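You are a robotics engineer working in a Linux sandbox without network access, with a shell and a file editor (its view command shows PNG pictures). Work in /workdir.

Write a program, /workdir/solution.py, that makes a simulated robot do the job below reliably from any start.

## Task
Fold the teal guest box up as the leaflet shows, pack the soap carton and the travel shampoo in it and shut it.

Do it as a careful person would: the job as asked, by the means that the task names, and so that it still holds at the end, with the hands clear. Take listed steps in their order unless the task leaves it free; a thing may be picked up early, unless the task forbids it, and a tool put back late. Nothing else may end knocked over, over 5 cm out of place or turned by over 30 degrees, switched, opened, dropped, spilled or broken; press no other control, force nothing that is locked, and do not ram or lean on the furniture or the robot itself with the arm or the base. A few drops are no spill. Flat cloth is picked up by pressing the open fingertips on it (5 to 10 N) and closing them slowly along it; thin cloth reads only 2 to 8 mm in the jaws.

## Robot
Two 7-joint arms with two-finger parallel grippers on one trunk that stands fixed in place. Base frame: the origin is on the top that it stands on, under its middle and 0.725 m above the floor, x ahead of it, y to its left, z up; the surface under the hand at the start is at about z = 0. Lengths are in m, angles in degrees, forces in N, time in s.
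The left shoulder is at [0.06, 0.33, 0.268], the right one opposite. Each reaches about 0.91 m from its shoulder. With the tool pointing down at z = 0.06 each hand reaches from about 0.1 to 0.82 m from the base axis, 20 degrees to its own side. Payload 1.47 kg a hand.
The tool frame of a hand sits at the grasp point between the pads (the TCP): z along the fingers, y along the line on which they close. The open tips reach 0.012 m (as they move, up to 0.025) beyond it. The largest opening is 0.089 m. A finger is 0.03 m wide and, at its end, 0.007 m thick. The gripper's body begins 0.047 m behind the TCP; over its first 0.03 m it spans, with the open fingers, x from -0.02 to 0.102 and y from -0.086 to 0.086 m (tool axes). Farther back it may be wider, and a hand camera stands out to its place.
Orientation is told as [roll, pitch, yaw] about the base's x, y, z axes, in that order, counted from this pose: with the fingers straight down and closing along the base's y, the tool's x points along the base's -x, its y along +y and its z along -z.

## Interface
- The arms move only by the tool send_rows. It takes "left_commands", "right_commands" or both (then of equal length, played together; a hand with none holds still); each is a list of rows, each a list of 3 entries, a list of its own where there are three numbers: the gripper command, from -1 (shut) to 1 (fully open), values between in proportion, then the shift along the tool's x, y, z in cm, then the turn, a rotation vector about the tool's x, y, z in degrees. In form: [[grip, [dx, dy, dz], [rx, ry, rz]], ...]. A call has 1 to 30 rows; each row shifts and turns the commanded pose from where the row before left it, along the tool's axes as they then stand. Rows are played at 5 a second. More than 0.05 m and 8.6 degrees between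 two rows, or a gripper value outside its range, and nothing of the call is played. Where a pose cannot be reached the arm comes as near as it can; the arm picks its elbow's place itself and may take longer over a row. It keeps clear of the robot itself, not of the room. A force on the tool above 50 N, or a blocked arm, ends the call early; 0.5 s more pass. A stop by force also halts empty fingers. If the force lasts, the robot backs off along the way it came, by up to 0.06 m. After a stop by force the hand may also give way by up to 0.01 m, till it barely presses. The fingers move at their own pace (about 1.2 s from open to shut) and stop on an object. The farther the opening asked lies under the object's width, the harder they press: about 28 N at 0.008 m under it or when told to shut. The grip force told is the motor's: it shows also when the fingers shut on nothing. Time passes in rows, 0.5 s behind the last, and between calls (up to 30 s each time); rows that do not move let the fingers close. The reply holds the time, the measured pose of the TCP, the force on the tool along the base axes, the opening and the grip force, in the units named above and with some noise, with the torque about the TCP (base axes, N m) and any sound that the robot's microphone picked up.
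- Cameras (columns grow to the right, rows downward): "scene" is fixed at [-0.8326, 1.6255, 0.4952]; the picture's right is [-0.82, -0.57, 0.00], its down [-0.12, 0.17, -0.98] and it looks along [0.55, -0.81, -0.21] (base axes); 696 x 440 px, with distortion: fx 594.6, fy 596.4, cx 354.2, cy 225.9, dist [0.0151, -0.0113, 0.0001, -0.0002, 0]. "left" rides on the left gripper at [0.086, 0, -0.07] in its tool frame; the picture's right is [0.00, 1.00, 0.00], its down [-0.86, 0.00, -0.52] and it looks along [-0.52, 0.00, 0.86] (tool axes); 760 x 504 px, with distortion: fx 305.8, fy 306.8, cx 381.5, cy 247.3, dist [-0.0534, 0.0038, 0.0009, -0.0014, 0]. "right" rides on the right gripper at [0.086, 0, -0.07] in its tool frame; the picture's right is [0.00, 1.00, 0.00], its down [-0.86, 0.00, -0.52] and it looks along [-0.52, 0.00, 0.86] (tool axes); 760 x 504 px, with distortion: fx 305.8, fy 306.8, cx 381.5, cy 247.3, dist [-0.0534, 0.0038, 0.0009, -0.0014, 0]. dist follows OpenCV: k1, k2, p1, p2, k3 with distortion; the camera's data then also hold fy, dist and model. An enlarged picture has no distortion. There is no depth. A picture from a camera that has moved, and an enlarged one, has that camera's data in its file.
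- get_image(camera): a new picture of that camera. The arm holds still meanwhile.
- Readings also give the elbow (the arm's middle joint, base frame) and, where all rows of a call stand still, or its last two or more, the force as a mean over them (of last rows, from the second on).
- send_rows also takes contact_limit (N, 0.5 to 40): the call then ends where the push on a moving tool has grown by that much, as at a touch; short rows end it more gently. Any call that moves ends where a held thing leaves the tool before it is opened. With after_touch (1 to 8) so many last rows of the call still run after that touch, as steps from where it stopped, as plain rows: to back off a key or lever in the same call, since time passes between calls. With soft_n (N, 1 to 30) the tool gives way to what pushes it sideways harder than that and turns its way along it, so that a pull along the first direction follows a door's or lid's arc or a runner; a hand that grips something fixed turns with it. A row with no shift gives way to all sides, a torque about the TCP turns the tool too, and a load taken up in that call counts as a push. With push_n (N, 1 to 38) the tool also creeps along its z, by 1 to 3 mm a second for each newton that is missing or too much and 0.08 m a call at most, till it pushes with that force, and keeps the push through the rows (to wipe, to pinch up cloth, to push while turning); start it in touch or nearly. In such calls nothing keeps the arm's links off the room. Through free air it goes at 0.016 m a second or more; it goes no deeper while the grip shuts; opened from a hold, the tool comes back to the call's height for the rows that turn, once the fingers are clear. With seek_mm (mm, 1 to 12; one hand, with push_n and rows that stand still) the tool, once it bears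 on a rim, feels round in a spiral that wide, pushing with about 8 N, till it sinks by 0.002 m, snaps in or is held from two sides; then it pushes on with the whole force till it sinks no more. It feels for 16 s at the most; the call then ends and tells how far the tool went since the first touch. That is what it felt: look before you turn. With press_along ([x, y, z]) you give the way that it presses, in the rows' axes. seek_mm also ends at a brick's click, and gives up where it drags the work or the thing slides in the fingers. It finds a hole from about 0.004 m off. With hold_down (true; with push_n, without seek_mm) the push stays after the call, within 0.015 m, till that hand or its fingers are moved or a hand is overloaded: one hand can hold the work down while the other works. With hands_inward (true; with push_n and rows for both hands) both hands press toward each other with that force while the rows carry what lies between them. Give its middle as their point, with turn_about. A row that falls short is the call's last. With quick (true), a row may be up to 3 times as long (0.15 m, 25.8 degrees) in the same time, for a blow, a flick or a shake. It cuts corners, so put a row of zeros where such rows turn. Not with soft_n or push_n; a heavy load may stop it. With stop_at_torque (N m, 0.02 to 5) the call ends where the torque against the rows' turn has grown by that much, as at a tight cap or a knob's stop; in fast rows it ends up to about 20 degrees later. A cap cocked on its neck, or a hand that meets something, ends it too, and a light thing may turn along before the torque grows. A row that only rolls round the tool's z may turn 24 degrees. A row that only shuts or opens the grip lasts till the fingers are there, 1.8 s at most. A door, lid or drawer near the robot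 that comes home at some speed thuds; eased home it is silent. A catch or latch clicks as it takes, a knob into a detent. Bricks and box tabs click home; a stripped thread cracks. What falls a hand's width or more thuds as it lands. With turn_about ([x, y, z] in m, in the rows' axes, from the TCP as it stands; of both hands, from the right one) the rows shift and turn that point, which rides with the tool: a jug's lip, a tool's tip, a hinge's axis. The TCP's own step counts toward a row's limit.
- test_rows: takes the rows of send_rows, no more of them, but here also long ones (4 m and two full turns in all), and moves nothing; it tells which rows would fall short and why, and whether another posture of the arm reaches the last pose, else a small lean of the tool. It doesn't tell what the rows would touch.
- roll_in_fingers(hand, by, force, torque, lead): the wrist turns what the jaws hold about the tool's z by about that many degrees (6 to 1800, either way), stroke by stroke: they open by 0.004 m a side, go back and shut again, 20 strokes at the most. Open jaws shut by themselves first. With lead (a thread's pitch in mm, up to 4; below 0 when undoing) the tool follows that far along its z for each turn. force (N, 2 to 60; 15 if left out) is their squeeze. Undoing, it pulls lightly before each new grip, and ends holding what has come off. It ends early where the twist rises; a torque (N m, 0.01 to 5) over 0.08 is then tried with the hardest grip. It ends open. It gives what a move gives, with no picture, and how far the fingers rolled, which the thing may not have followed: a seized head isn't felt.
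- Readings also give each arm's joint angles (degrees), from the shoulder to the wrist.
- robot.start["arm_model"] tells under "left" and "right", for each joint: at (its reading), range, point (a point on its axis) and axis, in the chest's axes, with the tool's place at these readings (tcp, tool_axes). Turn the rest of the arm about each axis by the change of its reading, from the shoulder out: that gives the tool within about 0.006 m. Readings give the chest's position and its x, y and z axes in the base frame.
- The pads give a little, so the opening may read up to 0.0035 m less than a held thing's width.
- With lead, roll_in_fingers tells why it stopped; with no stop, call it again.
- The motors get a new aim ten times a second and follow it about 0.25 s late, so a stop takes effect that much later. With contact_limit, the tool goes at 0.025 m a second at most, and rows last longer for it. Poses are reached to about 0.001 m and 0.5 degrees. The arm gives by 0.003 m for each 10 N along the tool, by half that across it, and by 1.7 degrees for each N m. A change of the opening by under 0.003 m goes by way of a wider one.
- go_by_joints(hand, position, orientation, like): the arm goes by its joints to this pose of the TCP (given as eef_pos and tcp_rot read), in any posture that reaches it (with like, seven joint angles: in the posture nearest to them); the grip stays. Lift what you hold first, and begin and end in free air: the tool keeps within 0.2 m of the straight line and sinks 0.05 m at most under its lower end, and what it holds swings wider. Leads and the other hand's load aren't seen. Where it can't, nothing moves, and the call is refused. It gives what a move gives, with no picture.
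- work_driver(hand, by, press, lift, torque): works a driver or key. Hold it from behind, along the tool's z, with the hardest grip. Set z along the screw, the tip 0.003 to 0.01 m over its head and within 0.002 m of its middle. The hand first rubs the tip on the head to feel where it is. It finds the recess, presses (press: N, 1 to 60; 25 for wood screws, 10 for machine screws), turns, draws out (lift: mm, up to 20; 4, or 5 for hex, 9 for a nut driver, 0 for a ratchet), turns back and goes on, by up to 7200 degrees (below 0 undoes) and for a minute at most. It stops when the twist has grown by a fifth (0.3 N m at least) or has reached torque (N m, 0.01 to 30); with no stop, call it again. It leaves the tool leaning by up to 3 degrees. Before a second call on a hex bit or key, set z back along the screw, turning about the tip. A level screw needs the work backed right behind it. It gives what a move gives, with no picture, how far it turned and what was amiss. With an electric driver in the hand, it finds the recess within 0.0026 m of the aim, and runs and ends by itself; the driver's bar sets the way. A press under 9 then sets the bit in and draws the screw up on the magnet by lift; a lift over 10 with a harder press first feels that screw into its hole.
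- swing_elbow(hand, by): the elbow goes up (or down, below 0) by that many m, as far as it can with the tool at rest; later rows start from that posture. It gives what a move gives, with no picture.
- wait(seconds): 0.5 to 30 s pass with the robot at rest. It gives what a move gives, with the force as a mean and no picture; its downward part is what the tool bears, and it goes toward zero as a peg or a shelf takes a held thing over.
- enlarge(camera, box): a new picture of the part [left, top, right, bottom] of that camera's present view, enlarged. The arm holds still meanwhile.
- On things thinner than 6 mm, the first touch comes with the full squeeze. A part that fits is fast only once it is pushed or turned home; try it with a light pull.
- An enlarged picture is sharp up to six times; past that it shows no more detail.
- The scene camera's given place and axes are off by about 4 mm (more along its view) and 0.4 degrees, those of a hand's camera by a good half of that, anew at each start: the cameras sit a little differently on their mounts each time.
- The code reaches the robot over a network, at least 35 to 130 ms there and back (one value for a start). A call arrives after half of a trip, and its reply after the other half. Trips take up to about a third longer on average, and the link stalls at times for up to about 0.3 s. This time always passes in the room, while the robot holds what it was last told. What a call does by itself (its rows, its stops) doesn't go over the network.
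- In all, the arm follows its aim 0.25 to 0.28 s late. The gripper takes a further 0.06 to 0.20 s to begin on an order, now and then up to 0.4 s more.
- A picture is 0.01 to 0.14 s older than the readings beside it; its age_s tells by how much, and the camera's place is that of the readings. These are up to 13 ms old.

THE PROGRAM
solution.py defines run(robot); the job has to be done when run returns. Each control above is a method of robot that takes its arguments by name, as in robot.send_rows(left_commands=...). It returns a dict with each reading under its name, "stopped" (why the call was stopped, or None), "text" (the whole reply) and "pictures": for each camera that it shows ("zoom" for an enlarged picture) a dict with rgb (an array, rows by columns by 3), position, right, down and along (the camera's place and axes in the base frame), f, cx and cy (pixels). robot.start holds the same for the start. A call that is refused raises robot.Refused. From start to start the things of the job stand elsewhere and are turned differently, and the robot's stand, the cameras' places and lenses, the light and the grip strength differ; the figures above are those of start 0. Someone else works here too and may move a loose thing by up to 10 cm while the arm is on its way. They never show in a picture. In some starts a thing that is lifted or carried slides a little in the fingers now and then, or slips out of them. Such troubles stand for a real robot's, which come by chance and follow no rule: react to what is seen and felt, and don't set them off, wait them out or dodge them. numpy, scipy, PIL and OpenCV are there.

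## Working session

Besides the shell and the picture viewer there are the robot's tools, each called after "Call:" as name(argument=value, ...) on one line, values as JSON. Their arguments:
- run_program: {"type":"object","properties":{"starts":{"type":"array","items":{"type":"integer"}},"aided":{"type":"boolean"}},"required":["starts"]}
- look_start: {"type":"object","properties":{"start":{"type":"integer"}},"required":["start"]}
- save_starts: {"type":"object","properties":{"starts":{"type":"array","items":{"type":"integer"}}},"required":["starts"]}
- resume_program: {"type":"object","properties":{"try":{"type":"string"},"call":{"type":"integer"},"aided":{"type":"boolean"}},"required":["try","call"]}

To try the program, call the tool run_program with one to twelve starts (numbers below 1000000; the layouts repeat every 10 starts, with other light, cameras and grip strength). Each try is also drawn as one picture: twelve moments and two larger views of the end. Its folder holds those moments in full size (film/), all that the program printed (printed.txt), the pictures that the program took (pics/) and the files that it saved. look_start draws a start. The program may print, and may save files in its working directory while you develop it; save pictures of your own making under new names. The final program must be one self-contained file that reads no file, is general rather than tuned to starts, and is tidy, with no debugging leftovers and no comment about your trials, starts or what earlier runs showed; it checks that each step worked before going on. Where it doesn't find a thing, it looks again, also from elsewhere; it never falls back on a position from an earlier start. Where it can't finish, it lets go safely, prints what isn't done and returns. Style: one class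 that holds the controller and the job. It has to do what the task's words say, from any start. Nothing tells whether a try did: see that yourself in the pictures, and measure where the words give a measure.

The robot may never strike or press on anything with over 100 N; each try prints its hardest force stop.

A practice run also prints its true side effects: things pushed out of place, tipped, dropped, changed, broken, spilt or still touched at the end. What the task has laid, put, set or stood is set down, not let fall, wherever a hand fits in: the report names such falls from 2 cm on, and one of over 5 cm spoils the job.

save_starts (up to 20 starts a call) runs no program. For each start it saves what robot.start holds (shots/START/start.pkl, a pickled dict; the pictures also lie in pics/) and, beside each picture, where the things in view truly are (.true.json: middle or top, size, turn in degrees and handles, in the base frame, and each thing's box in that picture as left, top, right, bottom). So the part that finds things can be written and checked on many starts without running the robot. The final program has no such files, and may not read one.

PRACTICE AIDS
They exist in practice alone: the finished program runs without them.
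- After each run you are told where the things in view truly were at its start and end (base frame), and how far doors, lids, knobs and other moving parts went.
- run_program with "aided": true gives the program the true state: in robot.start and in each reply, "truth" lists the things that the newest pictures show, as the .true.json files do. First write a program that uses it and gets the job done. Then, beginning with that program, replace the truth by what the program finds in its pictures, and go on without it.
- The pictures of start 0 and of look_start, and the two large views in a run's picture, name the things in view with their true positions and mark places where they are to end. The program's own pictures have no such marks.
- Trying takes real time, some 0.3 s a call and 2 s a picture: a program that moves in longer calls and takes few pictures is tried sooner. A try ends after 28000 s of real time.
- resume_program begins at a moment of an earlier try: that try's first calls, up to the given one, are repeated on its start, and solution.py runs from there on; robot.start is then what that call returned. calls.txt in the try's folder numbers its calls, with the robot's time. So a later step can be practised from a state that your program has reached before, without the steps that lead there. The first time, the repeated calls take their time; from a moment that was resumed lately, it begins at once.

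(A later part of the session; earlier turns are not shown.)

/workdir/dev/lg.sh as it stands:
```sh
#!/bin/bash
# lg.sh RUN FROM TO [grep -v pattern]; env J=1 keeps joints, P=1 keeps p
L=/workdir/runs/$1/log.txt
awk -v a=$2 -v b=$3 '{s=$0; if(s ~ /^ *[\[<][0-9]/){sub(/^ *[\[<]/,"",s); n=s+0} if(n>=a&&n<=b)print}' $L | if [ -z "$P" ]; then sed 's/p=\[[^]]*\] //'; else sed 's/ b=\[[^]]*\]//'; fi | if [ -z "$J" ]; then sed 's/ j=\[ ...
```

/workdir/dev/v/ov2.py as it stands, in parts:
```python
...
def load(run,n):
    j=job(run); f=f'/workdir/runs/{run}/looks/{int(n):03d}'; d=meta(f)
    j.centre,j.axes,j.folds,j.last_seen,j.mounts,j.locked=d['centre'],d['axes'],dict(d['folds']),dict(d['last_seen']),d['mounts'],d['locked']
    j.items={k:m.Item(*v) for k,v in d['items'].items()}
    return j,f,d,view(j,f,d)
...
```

```bash
cd /workdir; python3 - <<'EOF'
import pickle,glob,numpy as np,collections
D=collections.defaultdict(list)
for f in glob.glob('shots/*/start.pkl'):
    s=int(f.split('/')[1]); d=pickle.load(open(f,'rb'))
    D[s%10].append((s,d['left_eef_pos'],d['right_eef_pos']))
for k in sorted(D):
    print(k,' '.join(f"{s}:({l[0]:.2f},{l[1]:.2f}|{r[0]:.2f},{r[1]:.2f})" for s,l,r in sorted(D[k])))
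EOF
grep -n "room\[" dev/src/*.py | cut -c1-190
```

```text
0 0:(0.07,0.73|0.46,0.06) 100:(0.07,0.73|0.46,0.04) 110:(0.07,0.73|0.46,0.08) 120:(0.07,0.73|0.51,0.02)
1 1:(0.07,0.73|0.46,0.08) 111:(0.07,0.73|0.39,0.05) 121:(0.07,0.73|0.46,0.08)
2 2:(0.07,0.73|0.46,0.08) 112:(0.07,0.73|0.39,0.04) 122:(0.07,0.73|0.46,0.06)
3 3:(0.46,-0.08|0.07,-0.73) 113:(0.46,-0.01|0.07,-0.73) 123:(0.46,-0.06|0.07,-0.73)
4 4:(0.12,0.73|0.46,-0.06) 114:(0.12,0.73|0.54,0.02) 124:(0.12,0.73|0.50,-0.04)
5 5:(0.39,-0.03|0.07,-0.73) 115:(0.46,-0.07|0.07,-0.73)
6 6:(0.46,-0.03|0.07,-0.73) 116:(0.46,-0.03|0.07,-0.73)
7 7:(0.34,0.19|0.36,-0.14) 137:(0.48,0.24|0.38,-0.11)
8 8:(0.39,-0.06|0.07,-0.73) 118:(0.39,-0.06|0.07,-0.73)
9 9:(0.19,0.71|0.45,0.09) 109:(0.36,0.53|0.39,0.03) 119:(0.19,0.71|0.46,0.07) 129:(0.19,0.71|0.49,0.08) 139:(0.19,0.71|0.38,0.08) 149:(0.41,0.44|0.46,0.01)
dev/src/10_arms.py:9:        self.work_y = 0.025 * np.sign(self.room["left"] - self.room["right"])
dev/src/10_arms.py:12:            self.room[hand] += max(0.0, self.crowding(hand, self.joints(hand))[0])
dev/src/10_arms.py:67:        room = max(self.room[hand], SIDE[hand] * tcp[1])
dev/src/10_arms.py:352:        nearest = 0.25 if self.room[hand] < 0.55 else 0.22
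dev/src/30_look.py:50:            hands = sorted((hand for hand in HANDS if self.room[hand] > y + 0.1),
dev/src/60_items.py:93:        for y in np.arange(0.345, max(0.35, self.room[hand] - 0.1), 0.06):
dev/src/70_lid.py:11:        outward = 10 if self.room[HANDS[side < 0]] > 0.55 else 5
dev/src/70_lid.py:20:            along = side * np.interp(lean, [-40, 0], [0 if self.room[hand] < 0.55 else 45, 45])
```

```bash
cd /workdir; grep -n MISHAP runs/041_start10[0124567]/log.txt runs/041_start127/log.txt | cut -c1-150; n=$(grep -m1 "MISHAP the .* arm did not" runs/041_start105/log.txt | sed 's/ *<\([0-9]*\)>.*/\1/'); P=1 J=1 W=230 dev/lg.sh 041_start105 $((n-6)) $((n+2)) "<way\|<item"; P=1 J=1 W=260 dev/lg.sh 041_start103 13 24 "<way\|<item"
```

```text
runs/041_start104/log.txt:437:   <333> MISHAP a finger came down on the soap
runs/041_start105/log.txt:51:   <20> MISHAP the right arm did not get where it was sent
runs/041_start105/log.txt:110:   <46> MISHAP the shampoo has slipped from the fingers
runs/041_start105/log.txt:544:   <390> MISHAP the left arm did not get where it was sent
runs/041_start107/log.txt:397:   <315> MISHAP the shampoo has slipped from the fingers
16 by_joints<travel<park l p=[0.29 0.345 0.12] e=[-0.1 0.2 0.]/0 F=[0.0,-0.1,0.4] w=88.6 j=[-9 -45 6 170 5 55 -8] 
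 <test right [0.11 0.173 0.091] right hand would fall short: row 1 (row 1: the arm would meet the other arm; short by 0.021 m and 0.0 degrees; no clear posture reaches the last pose from here; it does with the tool turned by [-2.0
 <test right [0.113 0.152 0.084] right hand would fall short: row 1 (row 1: the arm would meet the robot's body; short by 0.198 m and 96.0 degrees; another posture of the arm reaches the last pose)
 <test right [0.11 0.173 0.007] right hand would fall short: row 1 (row 1: the arm would meet the robot's body; short by 0.227 m and 97.0 degrees; another posture of the arm reaches the last pose)
 <pick shampoo right 1 -15
20 travel<pick<move_away r p=[0.119 0.141 0.104] e=[6.4 -11.6 19.3]/7 F=[-0.3,-0.7,-0.4] w=67.8 j=[72 1 10 140 4 25 -10] right hand out of reach,approached as far as the arm can: row 25 (row 25: the arm would meet the other arm; s
 <20> MISHAP the right arm did not get where it was sent
21 travel<survey r p=[0.299 -0.161 0.238] e=[-1.5 -1.1 -1.8]/0 F=[-0.4,-0.5,0.2] w=88.8 j=[44 -37 -8 146 -5 71 40] 
 <route left [0.001]
22 by_joints<travel<survey l p=[0.299 0.16 0.24] e=[-0.6 -0. 0.1]/1 F=[0.0,0.2,-0.2] w=88.6 j=[-6 -45 33 144 22 76 13] 
17 by_joints<travel<park l p=[0.29 0.345 0.12] e=[0. -0.2 -0.5]/0 F=[0.6,-0.3,-0.4] w=88.8 j=[-9 -45 6 170 5 55 -8] 
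 <test right [0.096 0.171 0.091] right hand would fall short: row 1 (row 1: the arm would meet the other arm; short by 0.023 m and 1.0 degrees; no clear posture reaches the last pose from here; it does with the tool turned by [8.0,12.0,0.0] degrees about the b
 <test right [0.1 0.151 0.084] right hand would fall short: row 1 (row 1: the arm would meet the robot's body; short by 0.198 m and 91.0 degrees; another posture of the arm reaches the last pose)
 <test right [0.096 0.171 0.007] right hand would fall short: row 1 (row 1: the arm would meet the robot's body; short by 0.227 m and 92.0 degrees; another posture of the arm reaches the last pose)
 <pick soap right 1 -15
21 travel<pick<move_away r p=[0.113 0.131 0.108] e=[13.2 -20.2 23.5]/13 F=[0.4,-0.8,0.0] w=78.0 j=[54 0 29 141 4 25 -9] right hand out of reach,approached as far as the arm can: row 24 (row 24: the arm would meet the other arm; short by 0.01 m and 5.0 degrees)
 <21> MISHAP the right arm did not get where it was sent
22 travel<survey r p=[0.301 -0.159 0.241] e=[1.3 0.9 0.6]/0 F=[0.0,-0.2,0.4] w=88.7 j=[26 -36 8 145 5 72 31] 
 <route left [0.001]
23 by_joints<travel<survey l p=[0.3 0.16 0.24] e=[-0.2 -0.2 0.1]/0 F=[0.5,-0.6,0.1] w=88.8 j=[-6 -44 33 144 23 76 13] 
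 <24> survey: box=[0.128,-0.163,0.001] yaw=-92.0 tilt=0
```

```bash
cd /workdir; grep -h "force on the tool\|its limit\|blocked" runs/041_start*/log.txt | grep -v "touch$" | cut -c1-250 | head -30; for s in 102 107 117 108; do grep -h "hardest" runs/041_start$s/printed.txt | tail -1 | cut -c1-200; done
```

```text
[217 350s] fold_flap<crease_once<step r p=[ 0.297 -0.189  0.017] b=[-215.6   -0.7   16.9] e=[  2.  -50.5 -20.7]/0 F=[-0.9, 0.2, 0.8] w=0.1 j=[ -2 -16  39 167  22  27 104] row 4 (left hand): the force on the tool passed its limit at 50 N 
[347 566s] travel<crease_rim<mend r p=[ 0.294 -0.109  0.119] b=[-88.7   1.  118.7] e=[-1.  -1.1 40.8]/1 F=[0.3, 0.0, 0.3] w=89.0 O=[-2  1  3] j=[ 37 -20   6 154   3  46  39] row 14 (right hand): the force on the tool passed its limit at 50 N 
[368 599s] travel<crease_rim<mend r p=[ 0.297 -0.107  0.125] b=[-85.5  -0.6 124.6] e=[ 0.6 -0.2 46.7]/1 F=[-0.2, 0.2, 0.1] w=88.8 j=[ 32 -21  12 153   5  48  37] row 14 (right hand): the force on the tool passed its limit at 50 N 
[369 600s] rise<hands_off<repeat l p=[0.293 0.031 0.103] b=[ 51.9  -1.7 102.7] e=[   0.7    0.4 -114.9]/1 F=[-0.4, 0.5, 0.1] w=0.1 O=[ 0 -2  1] j=[  9 -12  43 144  11  44  44] row 5 (right hand): the force on the tool passed its limit at 50 N 
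[399 634s] travel<crease_rim<mend r p=[ 0.296 -0.111  0.122] b=[-87.    0.8 122.4] e=[-0.7 -1.5 44.5]/1 F=[-1.0, -1.5, -2.2] w=88.7 j=[ 26 -21  17 154   8  48  34] row 14 (left hand): the force on the tool passed its limit at 50 N 
[402 638s] travel<crease_rim<mend r p=[ 0.299 -0.111  0.114] b=[-86.4  -1.8 114.3] e=[ 1.8 -0.8 36.4]/1 F=[-1.5, -0.8, -0.3] w=88.7 j=[ 26 -20  17 155   9  45  33] row 3 (left hand): the force on the tool passed its limit at 50 N 
[141 227s] fold_flap<crease_once<step l p=[0.288 0.219 0.016] b=[218.    1.4  15.6] e=[ -1.4  53.  -22. ]/0 F=[0.8, 0.3, 0.8] w=0.3 j=[  8 -19  23 172  16  26 106] row 4 (right hand): the force on the tool passed its limit at 50 N 
[260 426s] touch_down<lever<fold_flap r p=[ 0.295 -0.256 -0.   ] b=[-230.2   -1.    -0.1] e=[0.9 1.2 1.9]/1 F=[-1.3, 0.6, 0.7] w=0.1 j=[ 16 -14   2 174   2  21 105] row 3 (right hand): the force on the tool passed its limit at 50 N 
[265 418s] travel<crease_rim<repeat l p=[0.289 0.211 0.026] b=[163.4  -1.8  25.5] e=[ 1.9 -0.9 10.6]/1 F=[-0.8, 0.5, 2.8] w=89.0 j=[ 12 -16  18 171  13  26  21] row 14 (left hand): the force on the tool passed its limit at 50 N 
[205 364s] crease_rim<repeat<crease_side_flaps r p=[ 0.293 -0.097  0.073] b=[-91.9  -0.2  73.3] e=[ 0.2 -0.3 18.1]/0 F=[1.0, -0.8, -0.2] w=7.8 j=[ 30 -14  15 156   6  39  40] row 2 (left hand): the force on the tool passed its limit at 50 N 
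[210 371s] crease_rim<repeat<crease_side_flaps r p=[ 0.294 -0.108  0.055] b=[-103.    -0.9   54.7] e=[ 0.5 45.3 47.3]/13 F=[1.1, -1.4, 1.8] w=2.5 j=[ 29 -12  16 157   3  36  42] row 5 (left hand): the force on the tool passed its limit at 50 N 
[293 535s] travel<crease_rim<mend l p=[0.295 0.079 0.128] b=[ 83.8  -0.2 128.4] e=[ 0.2 -1.4 50.5]/0 F=[-0.4, 0.0, -0.2] w=88.8 O=[-1 -2  5] j=[  8 -22  39 149  18  50  33] row 14 (left hand): the force on the tool passed its limit at 50 N 
[295 538s] rise<hands_off<repeat r p=[ 0.296 -0.055  0.193] b=[-50.1  -0.6 193. ] e=[  0.7   0.6 -29.4]/1 F=[-0.3, -0.2, 0.4] w=0.1 j=[  8 -27  37 139  18  63  34] row 6 (left hand): the force on the tool passed its limit at 50 N 
[313 566s] travel<crease_rim<mend l p=[0.298 0.083 0.124] b=[ 86.1  -1.9 124.1] e=[ 1.9  1.  46.2]/0 F=[0.3, 1.7, 0.2] w=88.8 O=[ 0 -3  7] j=[  6 -21  40 150  18  49  32] row 14 (left hand): the force on the tool passed its limit at 50 N 
[332 595s] travel<crease_rim<mend l p=[0.302 0.082 0.118] b=[ 84.   -4.9 118.3] e=[ 4.9 -1.4 40.4]/1 F=[0.6, 0.5, -0.2] w=88.8 O=[-1  0  4] j=[  3 -21  43 150  20  47  31] row 14 (left hand): the force on the tool passed its limit at 52 N 
```

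```bash
cd /workdir; grep -l "217 350s" runs/041_*/log.txt; grep -l "141 227s" runs/041_*/log.txt; grep -l "260 426s" runs/041_*/log.txt; grep -l "265 418s" runs/041_*/log.txt;  grep -l "205 364s" runs/041_*/log.txt; J=1 W=200 dev/lg.sh 041_start102 200 220; echo; J=1 W=200 dev/lg.sh 041_start107 126 144; cat runs/041_start102/printed.txt | head
```

```text
runs/041_start102/log.txt
runs/041_start108/log.txt
runs/041_start107/log.txt
runs/041_start108/log.txt
runs/041_start108/log.txt
runs/041_start109/log.txt
runs/041_start117/log.txt
200 rise<travel<hold_down l b=[61.8 86.7 83.9] e=[0.6 0.7 -6.1]/0 F=[-0.7,-0.3,0.2] w=0.0 j=[19 -35 44 162 32 49 126] 
201 by_joints<true_up<rise l b=[60.9 87.3 89.8] e=[0.1 -0.2 -0.2]/0 F=[-0.2,0.3,-0.8] w=0.0 j=[19 -36 44 162 32 50 126] 
202 travel<hold_down<pin_for l b=[51. 0. 89.9] e=[-0. -0.4 -0.1]/0 F=[0.5,-0.6,-0.3] w=0.0 j=[23 -16 26 152 10 42 40] 
203 hold_down<pin_for<fold_flap l b=[50.4 0.6 6.5] e=[-0.5 -1. -1.5]/0 F=[0.2,-0.4,-0.1] w=0.0 j=[20 1 28 155 -1 24 48] 
204 touch_down<hold_down<pin_for l b=[51.3 -0.1 2.] e=[0.1 -0.1 5.]/0 F=[0.4,-0.1,-0.1] w=0.0 j=[20 2 28 156 -2 23 49] row 4 (left hand): touch
205 press_on<hold_down<pin_for l b=[50.9 -0.4 1.8] e=[0.4 -0.5 3.4]/0 F=[-2.1,0.6,7.4] w=0.0 j=[20 2 28 156 -2 23 49] 
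206 press_on<hold_down<pin_for l b=[50.8 -0.4 1.6] e=[0.4 -0.6 3.2]/0 F=[-5.5,4.1,17.8] w=0.0 j=[20 2 28 155 -2 23 49] 
207 fold_flap<crease_once<step r b=[-229.6 1.6 6.6] e=[-1.7 1.8 0.6]/0 F=[-0.8,0.2,0.3] w=0.1 O=[-4 5 17] j=[-4 -14 38 169 22 24 102] 
208 touch_down<lever<fold_flap r b=[-230. 0. -0.4] e=[-0.1 1.4 1.6]/0 F=[0.8,0.0,1.6] w=0.1 O=[-4 4 18] j=[-5 -12 39 169 21 22 103] row 3 (right hand): touch
209 press_against<lever<fold_flap r b=[-227.9 0.3 -0.2] e=[-0.3 1. 0.2]/0 F=[-0.3,0.4,0.4] w=0.1 O=[-4 4 17] j=[-5 -12 39 169 21 22 103] 
210 press_against<lever<fold_flap r b=[-225.9 0.2 -0.3] e=[-0.2 0.5 0.1]/0 F=[1.2,-2.4,0.7] w=0.1 O=[-4 4 19] j=[-5 -12 40 169 20 22 104] 
211 press_against<lever<fold_flap r b=[-226. 0.2 -0.3] e=[-0.2 -1.1 0.1]/0 F=[1.3,-7.1,3.6] w=0.1 O=[-3 3 18] j=[-5 -12 40 169 20 22 104] 
212 press_against<lever<fold_flap r b=[-226. 0.2 -0.3] e=[-0.1 -1.7 0.1]/0 F=[1.3,-7.7,3.2] w=0.1 O=[-4 4 17] j=[-5 -12 40 169 20 22 104] 
213 lever<fold_flap<crease_once r b=[-196.1 0.2 49.2] e=[-0.2 -0.7 1.6]/0 F=[-2.8,-3.7,4.0] w=0.1 O=[-3 4 17] j=[1 -23 38 164 24 37 106] 
214 lever<fold_flap<crease_once r b=[-234.2 -0.8 41.9] e=[0.7 1.2 2.2]/0 F=[-0.2,-0.4,0.0] w=0.1 O=[-4 4 17] j=[-1 -24 34 168 24 35 99] 
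215 by_joints<true_up<rise r b=[-235. 0.2 39.9] e=[-0.2 0.4 0.2]/0 F=[-0.1,-0.8,0.0] w=0.1 O=[-4 4 19] j=[-1 -24 34 168 24 35 99] 
216 fold_flap<crease_once<step r b=[-230.6 -0.5 6.4] e=[0.5 0.8 0.4]/0 F=[-0.8,-0.4,-0.5] w=0.1 O=[-5 5 17] j=[-4 -14 38 169 22 24 102] 
217 fold_flap<crease_once<step r b=[-215.6 -0.7 16.9] e=[2. -50.5 -20.7]/0 F=[-0.9,0.2,0.8] w=0.1 j=[-2 -16 39 167 22 27 104] row 4 (left hand): the force on the tool passed its limit at 50 N 
218 press_on<fold_flap<crease_once l b=[49.8 -1.7 1.6] e=[0.5 -1.3 2.7]/0 F=[-2.5,4.6,12.4] w=0.0 j=[20 2 27 155 -3 23 49] 
219 press_on<fold_flap<crease_once l b=[49.8 -1.8 1.5] e=[0.6 -1.3 2.6]/0 F=[-5.3,4.8,16.0] w=0.0 j=[20 2 27 155 -3 23 49] 
220 fold_flap<crease_once<step r b=[-164.7 0.1 37.8] e=[-0.1 0.4 0.2]/0 F=[-0.5,-1.4,0.9] w=0.1 O=[-4 5 19] j=[0 -17 44 162 22 32 112] 

126 by_joints<true_up<rise r b=[-62. 86.5 89.4] e=[1. -0.2 -0.6]/0 F=[0.2,0.6,-0.3] w=0.0 j=[11 -35 54 157 36 51 125] 
127 travel<hold_down<pin_for r b=[-51.5 0.2 89.7] e=[-0.2 -0.1 -0.3]/0 F=[-0.3,0.1,-0.1] w=0.0 j=[13 -13 38 148 12 42 41] 
128 hold_down<pin_for<fold_flap r b=[-50.7 -0.3 8.2] e=[0.3 0.7 0.2]/0 F=[-0.9,-1.2,-1.1] w=0.0 j=[10 5 40 151 -7 25 56] 
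129 touch_down<hold_down<pin_for r b=[-50.9 -0.3 2.] e=[0.3 0.5 5.]/0 F=[-0.9,0.6,0.0] w=0.0 j=[10 6 39 151 -10 24 58] row 4 (right hand): touch
130 press_on<hold_down<pin_for r b=[-50.8 -0.7 1.7] e=[0.7 0.6 3.3]/0 F=[-4.0,-1.9,11.8] w=0.0 j=[10 6 39 151 -10 24 58] 
131 press_on<hold_down<pin_for r b=[-50.7 -0.7 1.6] e=[0.7 0.7 3.2]/0 F=[-4.4,-2.6,16.3] w=0.0 j=[10 7 39 151 -10 24 58] 
132 fold_flap<crease_once<step l b=[232.6 1.3 5.9] e=[-1.3 1.2 -0.1]/0 F=[-0.3,0.3,0.7] w=0.3 O=[-4 -3 16] j=[7 -17 21 173 15 23 103] 
133 touch_down<lever<fold_flap l b=[232. 1.2 -0.3] e=[-1.2 0.6 1.7]/0 F=[-0.5,0.7,-0.3] w=0.3 O=[-6 -4 19] j=[7 -15 21 173 15 21 103] row 3 (left hand): touch
134 press_against<lever<fold_flap l b=[229.9 1. -0.1] e=[-1. 0.6 0.2]/0 F=[-0.7,0.4,0.4] w=0.3 O=[-6 -3 19] j=[7 -14 21 173 15 21 104] 
135 press_against<lever<fold_flap l b=[227.4 0.6 -0.4] e=[-0.6 0.4 -0.1]/0 F=[-0.4,0.1,1.2] w=0.3 O=[-6 -4 19] j=[7 -14 22 173 15 21 104] 
136 press_against<lever<fold_flap l b=[225.6 0.3 -0.3] e=[-0.3 1.2 0.]/0 F=[-2.0,2.0,1.0] w=0.3 O=[-6 -3 19] j=[7 -14 22 172 15 21 104] 
137 press_against<lever<fold_flap l b=[225.6 0.3 -0.3] e=[-0.3 3. 0.]/0 F=[-0.4,6.8,1.5] w=0.3 O=[-5 -3 19] j=[7 -14 22 172 14 21 105] 
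138 lever<fold_flap<crease_once l b=[194. -0. 48.3] e=[0. 0.1 0.7]/0 F=[-0.7,1.3,0.9] w=0.3 O=[-4 -4 19] j=[11 -25 24 168 17 36 108] 
139 lever<fold_flap<crease_once l b=[236.6 0.5 39.3] e=[-0.5 1.2 -0.4]/0 F=[0.3,-0.6,-0.6] w=0.3 O=[-5 -4 20] j=[7 -27 19 172 15 34 101] 
140 fold_flap<crease_once<step l b=[231.4 0.6 7.1] e=[-0.6 -0. 1.1]/0 F=[0.5,0.7,-0.4] w=0.3 O=[-4 -4 19] j=[7 -17 21 173 15 24 103] 
141 fold_flap<crease_once<step l b=[218. 1.4 15.6] e=[-1.4 53. -22.]/0 F=[0.8,0.3,0.8] w=0.3 j=[8 -19 23 172 16 26 106] row 4 (right hand): the force on the tool passed its limit at 50 N 
142 press_on<fold_flap<crease_once r b=[-50.8 -2.7 1.4] e=[1. 1. 2.8]/0 F=[-4.7,-4.2,13.6] w=0.0 j=[10 7 38 151 -11 24 58] 
143 press_on<fold_flap<crease_once r b=[-50.7 -2.9 1.3] e=[1.2 1.1 2.7]/0 F=[-5.2,-4.8,17.9] w=0.0 j=[10 7 38 151 -11 25 58] 
144 fold_flap<crease_once<step l b=[164.6 0.5 39.] e=[-0.5 -0.5 1.4]/0 F=[0.7,0.6,0.3] w=0.3 O=[-5 -6 18] j=[11 -19 28 166 17 33 113] 
[217 350s] fold_flap<crease_once<step r p=[ 0.297  04] row 4 (left hand): the force on the tool passed its limit at 50 N 
[272 459s] press_rim<lock_side<lock_walls l p=[0.2 1.2, 15.1] w=62.2 j=[  9 -18  36 160  18  36 121]  heard: click, click
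[287 489s] roll_side<lock_side<lock_walls r p=[ 0. ] row 5 (right hand): the held thing left the tool heard: click, click
The box is folded, packed and shut.
```

```bash
cd /workdir; P=1 J=1 W=230 dev/lg.sh 041_start105 385 391 "<way\|<item"; P=1 J=1 W=230 dev/lg.sh 041_start105 26 47 "<way\|<item" | cut -c1-200;  W=200 dev/lg.sh 041_start117 200 213
```

```text
 <385> check_item<pick: box=[0.294,-0.029,0.001] yaw=90.0 tilt=0 BW=88 FW=84 LIW=92 LWT=87 L=-41 RBE=90 RFE=90 RIW=92 ROW=90 RWT=87
386 pick<pack_one r p=[0.198 -0.556 0.056] e=[0.2 1.1 -0.1]/0 F=[-0.3,-0.6,-0.1] w=78.4 j=[-55 -24 -4 169 -3 35 -155] 
387 pick<pack_one r p=[0.198 -0.557 0.009] e=[0.6 -0.4 -2.2]/0 F=[-0.1,-0.2,-0.1] w=78.4 j=[-54 -10 -6 170 -3 21 -156] 
388 set_gap<pick<pack_one r p=[0.198 -0.558 0.011] e=[0.7 -0.9 0.1]/0 F=[0.4,-0.1,0.7] w=52.0 j=[-54 -14 -6 170 -3 24 -155] 
389 pick<pack_one r p=[0.198 -0.557 0.062] e=[-0.2 -0.5 1.2]/0 F=[-0.9,0.7,-0.7] w=52.0 j=[-56 -26 -4 168 -3 38 -156] 
390 travel<park<make_room l p=[0.288 0.253 0.114] e=[-2. 3. -5.6]/0 F=[0.4,0.5,-0.4] w=60.1 j=[-16 -51 37 166 32 62 83] 
 <390> MISHAP the left arm did not get where it was sent
391 travel<bring_over<put_aside r p=[0.182 -0.527 0.06] e=[0.2 -1.5 -0.6]/0 F=[-0.6,-0.2,-1.8] w=52.0 j=[-57 -36 -2 174 -2 42 -147] 
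26 travel<survey l p=[0.289 0.14 0.21] e=[-1.2 -0.4 0.]/0 F=[-0.6,0.9,0.1] w=88.6 j=[-3 -43 36 148 25 72 106] 
27 by_joints<true_up<rise r p=[0.3 -0.16 0.24] e=[0.2 -0.2 -0.2]/0 F=[0.5,0.1,0.8] w=88.8 j=[43 -37 -6 145 -4 71 39] 
28 travel<survey r p=[0.29 -0.139 0.211] e=[0.3 1.2 1.]/0 F=[-0.1,0.0,0.4] w=88.8 j=[23 -35 15 148 9 67 122] 
 <29> survey: box=[0.153,-0.119,0.001] yaw=-97.0 tilt=0
 <30> survey: box=[0.153,-0.119,0.001] yaw=-97.0 tilt=0
 <find_box [np.float64(0.92),np.float64(0.92)]
 (30) survey err 0.4 -1.0 -0.6 soap:[-2 -2] shampoo:[2 0] 
 <test left [0.117 0.113 0.08] every row is in reach
 <test left [0.113 0.153 0.01] every row is in reach
 <test left [0.117 0.113 0.08] every row is in reach
 <test left [0.113 0.153 0.01] every row is in reach
 <route left [0.001]
35 by_joints<travel<park l p=[0.29 0.345 0.12] e=[-0.4 -0.1 -0.5]/0 F=[-0.2,0.2,0.3] w=88.6 j=[-9 -46 6 170 5 55 -8] 
 <test right [0.111 0.173 0.091] right hand would fall short: row 1 (row 1: the arm would meet the other arm; short by 0.021 m and 0.0 degrees; no clear posture reaches the last pose from here; it doe
 <test right [0.113 0.152 0.084] every row is in reach
 <test right [0.111 0.173 0.007] every row is in reach
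 <pick shampoo right -1 -15
39 travel<pick<move_away r p=[0.29 -0.139 0.211] e=[0. 1. 0.5]/0 F=[0.0,0.4,0.1] w=67.8 j=[23 -36 15 147 9 68 121] 
 <route right [0.001]
40 by_joints<travel<pick r p=[0.113 0.152 0.099] e=[-0.1 -0.3 -0.9]/0 F=[-0.3,0.4,0.0] w=67.8 j=[73 4 10 138 6 25 161] 
41 travel<pick<move_away r p=[0.114 0.153 0.083] e=[0.7 1.3 -1.6]/0 F=[-0.1,-0.1,0.3] w=67.8 j=[73 6 10 138 6 22 161] 
 <42> check_item<pick: box=[0.153,-0.119,0.001] yaw=-97.0 tilt=0
43 pick<move_away r p=[0.109 0.16 0.051] e=[0.1 0.2 0.4]/0 F=[-0.5,-0.2,1.0] w=67.8 j=[74 12 10 138 4 16 164] 
44 pick<move_away r p=[0.108 0.171 0.007] e=[0.8 -0.1 0.1]/0 F=[1.1,0.5,-0.3] w=67.8 j=[80 20 5 135 8 10 162] 
45 set_gap<pick<move_away r p=[0.107 0.172 0.006] e=[-0.4 0.6 -0.6]/0 F=[-0.1,-0.7,-0.2] w=41.9 j=[80 19 5 135 8 11 162] 
46 pick<move_away r p=[0.107 0.16 0.056] e=[-1.2 -1. 0.1]/0 F=[-1.0,0.4,-0.5] w=32.3 j=[80 10 4 138 7 18 162] 
 <46> MISHAP the shampoo has slipped from the fingers
47 rise<hands_off r p=[0.108 0.165 0.074] e=[0.9 4.4 -25.7]/1 F=[0.1,2.3,2.5] w=31.3 j=[80 8 4 137 7 20 163] row 2 (right hand): the held thing left the tool
200 rise<travel<crease_rim r b=[-232. 0. 89.7] e=[-0.3 -0.7 -0.2]/0 F=[-0.1,0.4,-0.1] w=0.2 O=[-3 6 18] 
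201 travel<crease_rim r b=[-164.3 -0.8 14.9] e=[0.8 -1.1 -0.]/0 F=[0.0,0.2,-0.8] w=88.8 O=[-4 6 17] 
202 crease_rim<crease_side_flaps r b=[-153.3 -0.5 15.6] e=[0.5 0.3 0.7]/0 F=[-0.3,3.4,0.9] w=2.1 O=[-3 3 18] 
203 set_gap<grip_card<crease_rim r b=[-153.3 -0.5 15.6] e=[0.5 0.3 0.7]/0 F=[1.0,2.8,-0.7] w=2.1 O=[-3 2 16] 
204 crease_rim<crease_side_flaps r b=[-92.3 -0.1 74.6] e=[0.1 -0.6 0.5]/0 F=[1.8,0.7,-3.9] w=2.1 O=[-3 1 16] 
205 crease_rim<crease_side_flaps r b=[-91.9 -0.2 73.3] e=[0.2 -0.3 18.1]/0 F=[1.0,-0.8,-0.2] w=7.8 row 2 (left hand): the force on the tool passed its limit at 50 N 
206 press_on<crease_rim l b=[48.3 -1.2 1.5] e=[0. -0.1 2.8]/0 F=[-2.6,3.3,10.7] w=0.0 
207 press_on<crease_rim l b=[48.5 -1.5 1.2] e=[0.3 0.2 2.5]/0 F=[-4.1,6.4,18.1] w=0.0 
208 crease_rim<crease_side_flaps r b=[-91.3 0.6 56.1] e=[-0.6 0.3 0.9]/0 F=[-1.9,-1.2,2.9] w=2.5 O=[-5 5 18] 
 <209> clamped: box=[0.291,0.003,0.001] yaw=91.0 tilt=0 FW=79 LBE=85 LFE=88 LIW=4 LOW=82 LWT=5 RBE=84 RFE=84 RIW=16 ROW=25 RWT=46
210 crease_rim<crease_side_flaps r b=[-103. -0.9 54.7] e=[0.5 45.3 47.3]/13 F=[1.1,-1.4,1.8] w=2.5 row 5 (left hand): the force on the tool passed its limit at 50 N 
211 press_on<crease_rim l b=[46.6 -2.4 1.5] e=[0.1 -0.2 2.9]/0 F=[-3.4,3.7,9.3] w=0.0 O=[2 0 3] 
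212 press_on<crease_rim l b=[46.6 -2.5 1.4] e=[0.2 -0.2 2.8]/0 F=[-4.4,4.7,17.3] w=0.0 O=[2 -1 3] 
213 crease_rim<crease_side_flaps r b=[-148. 0.1 7.9] e=[-0.1 0.3 0.5]/0 F=[2.0,1.8,1.8] w=2.5 O=[-3 1 16] 
```

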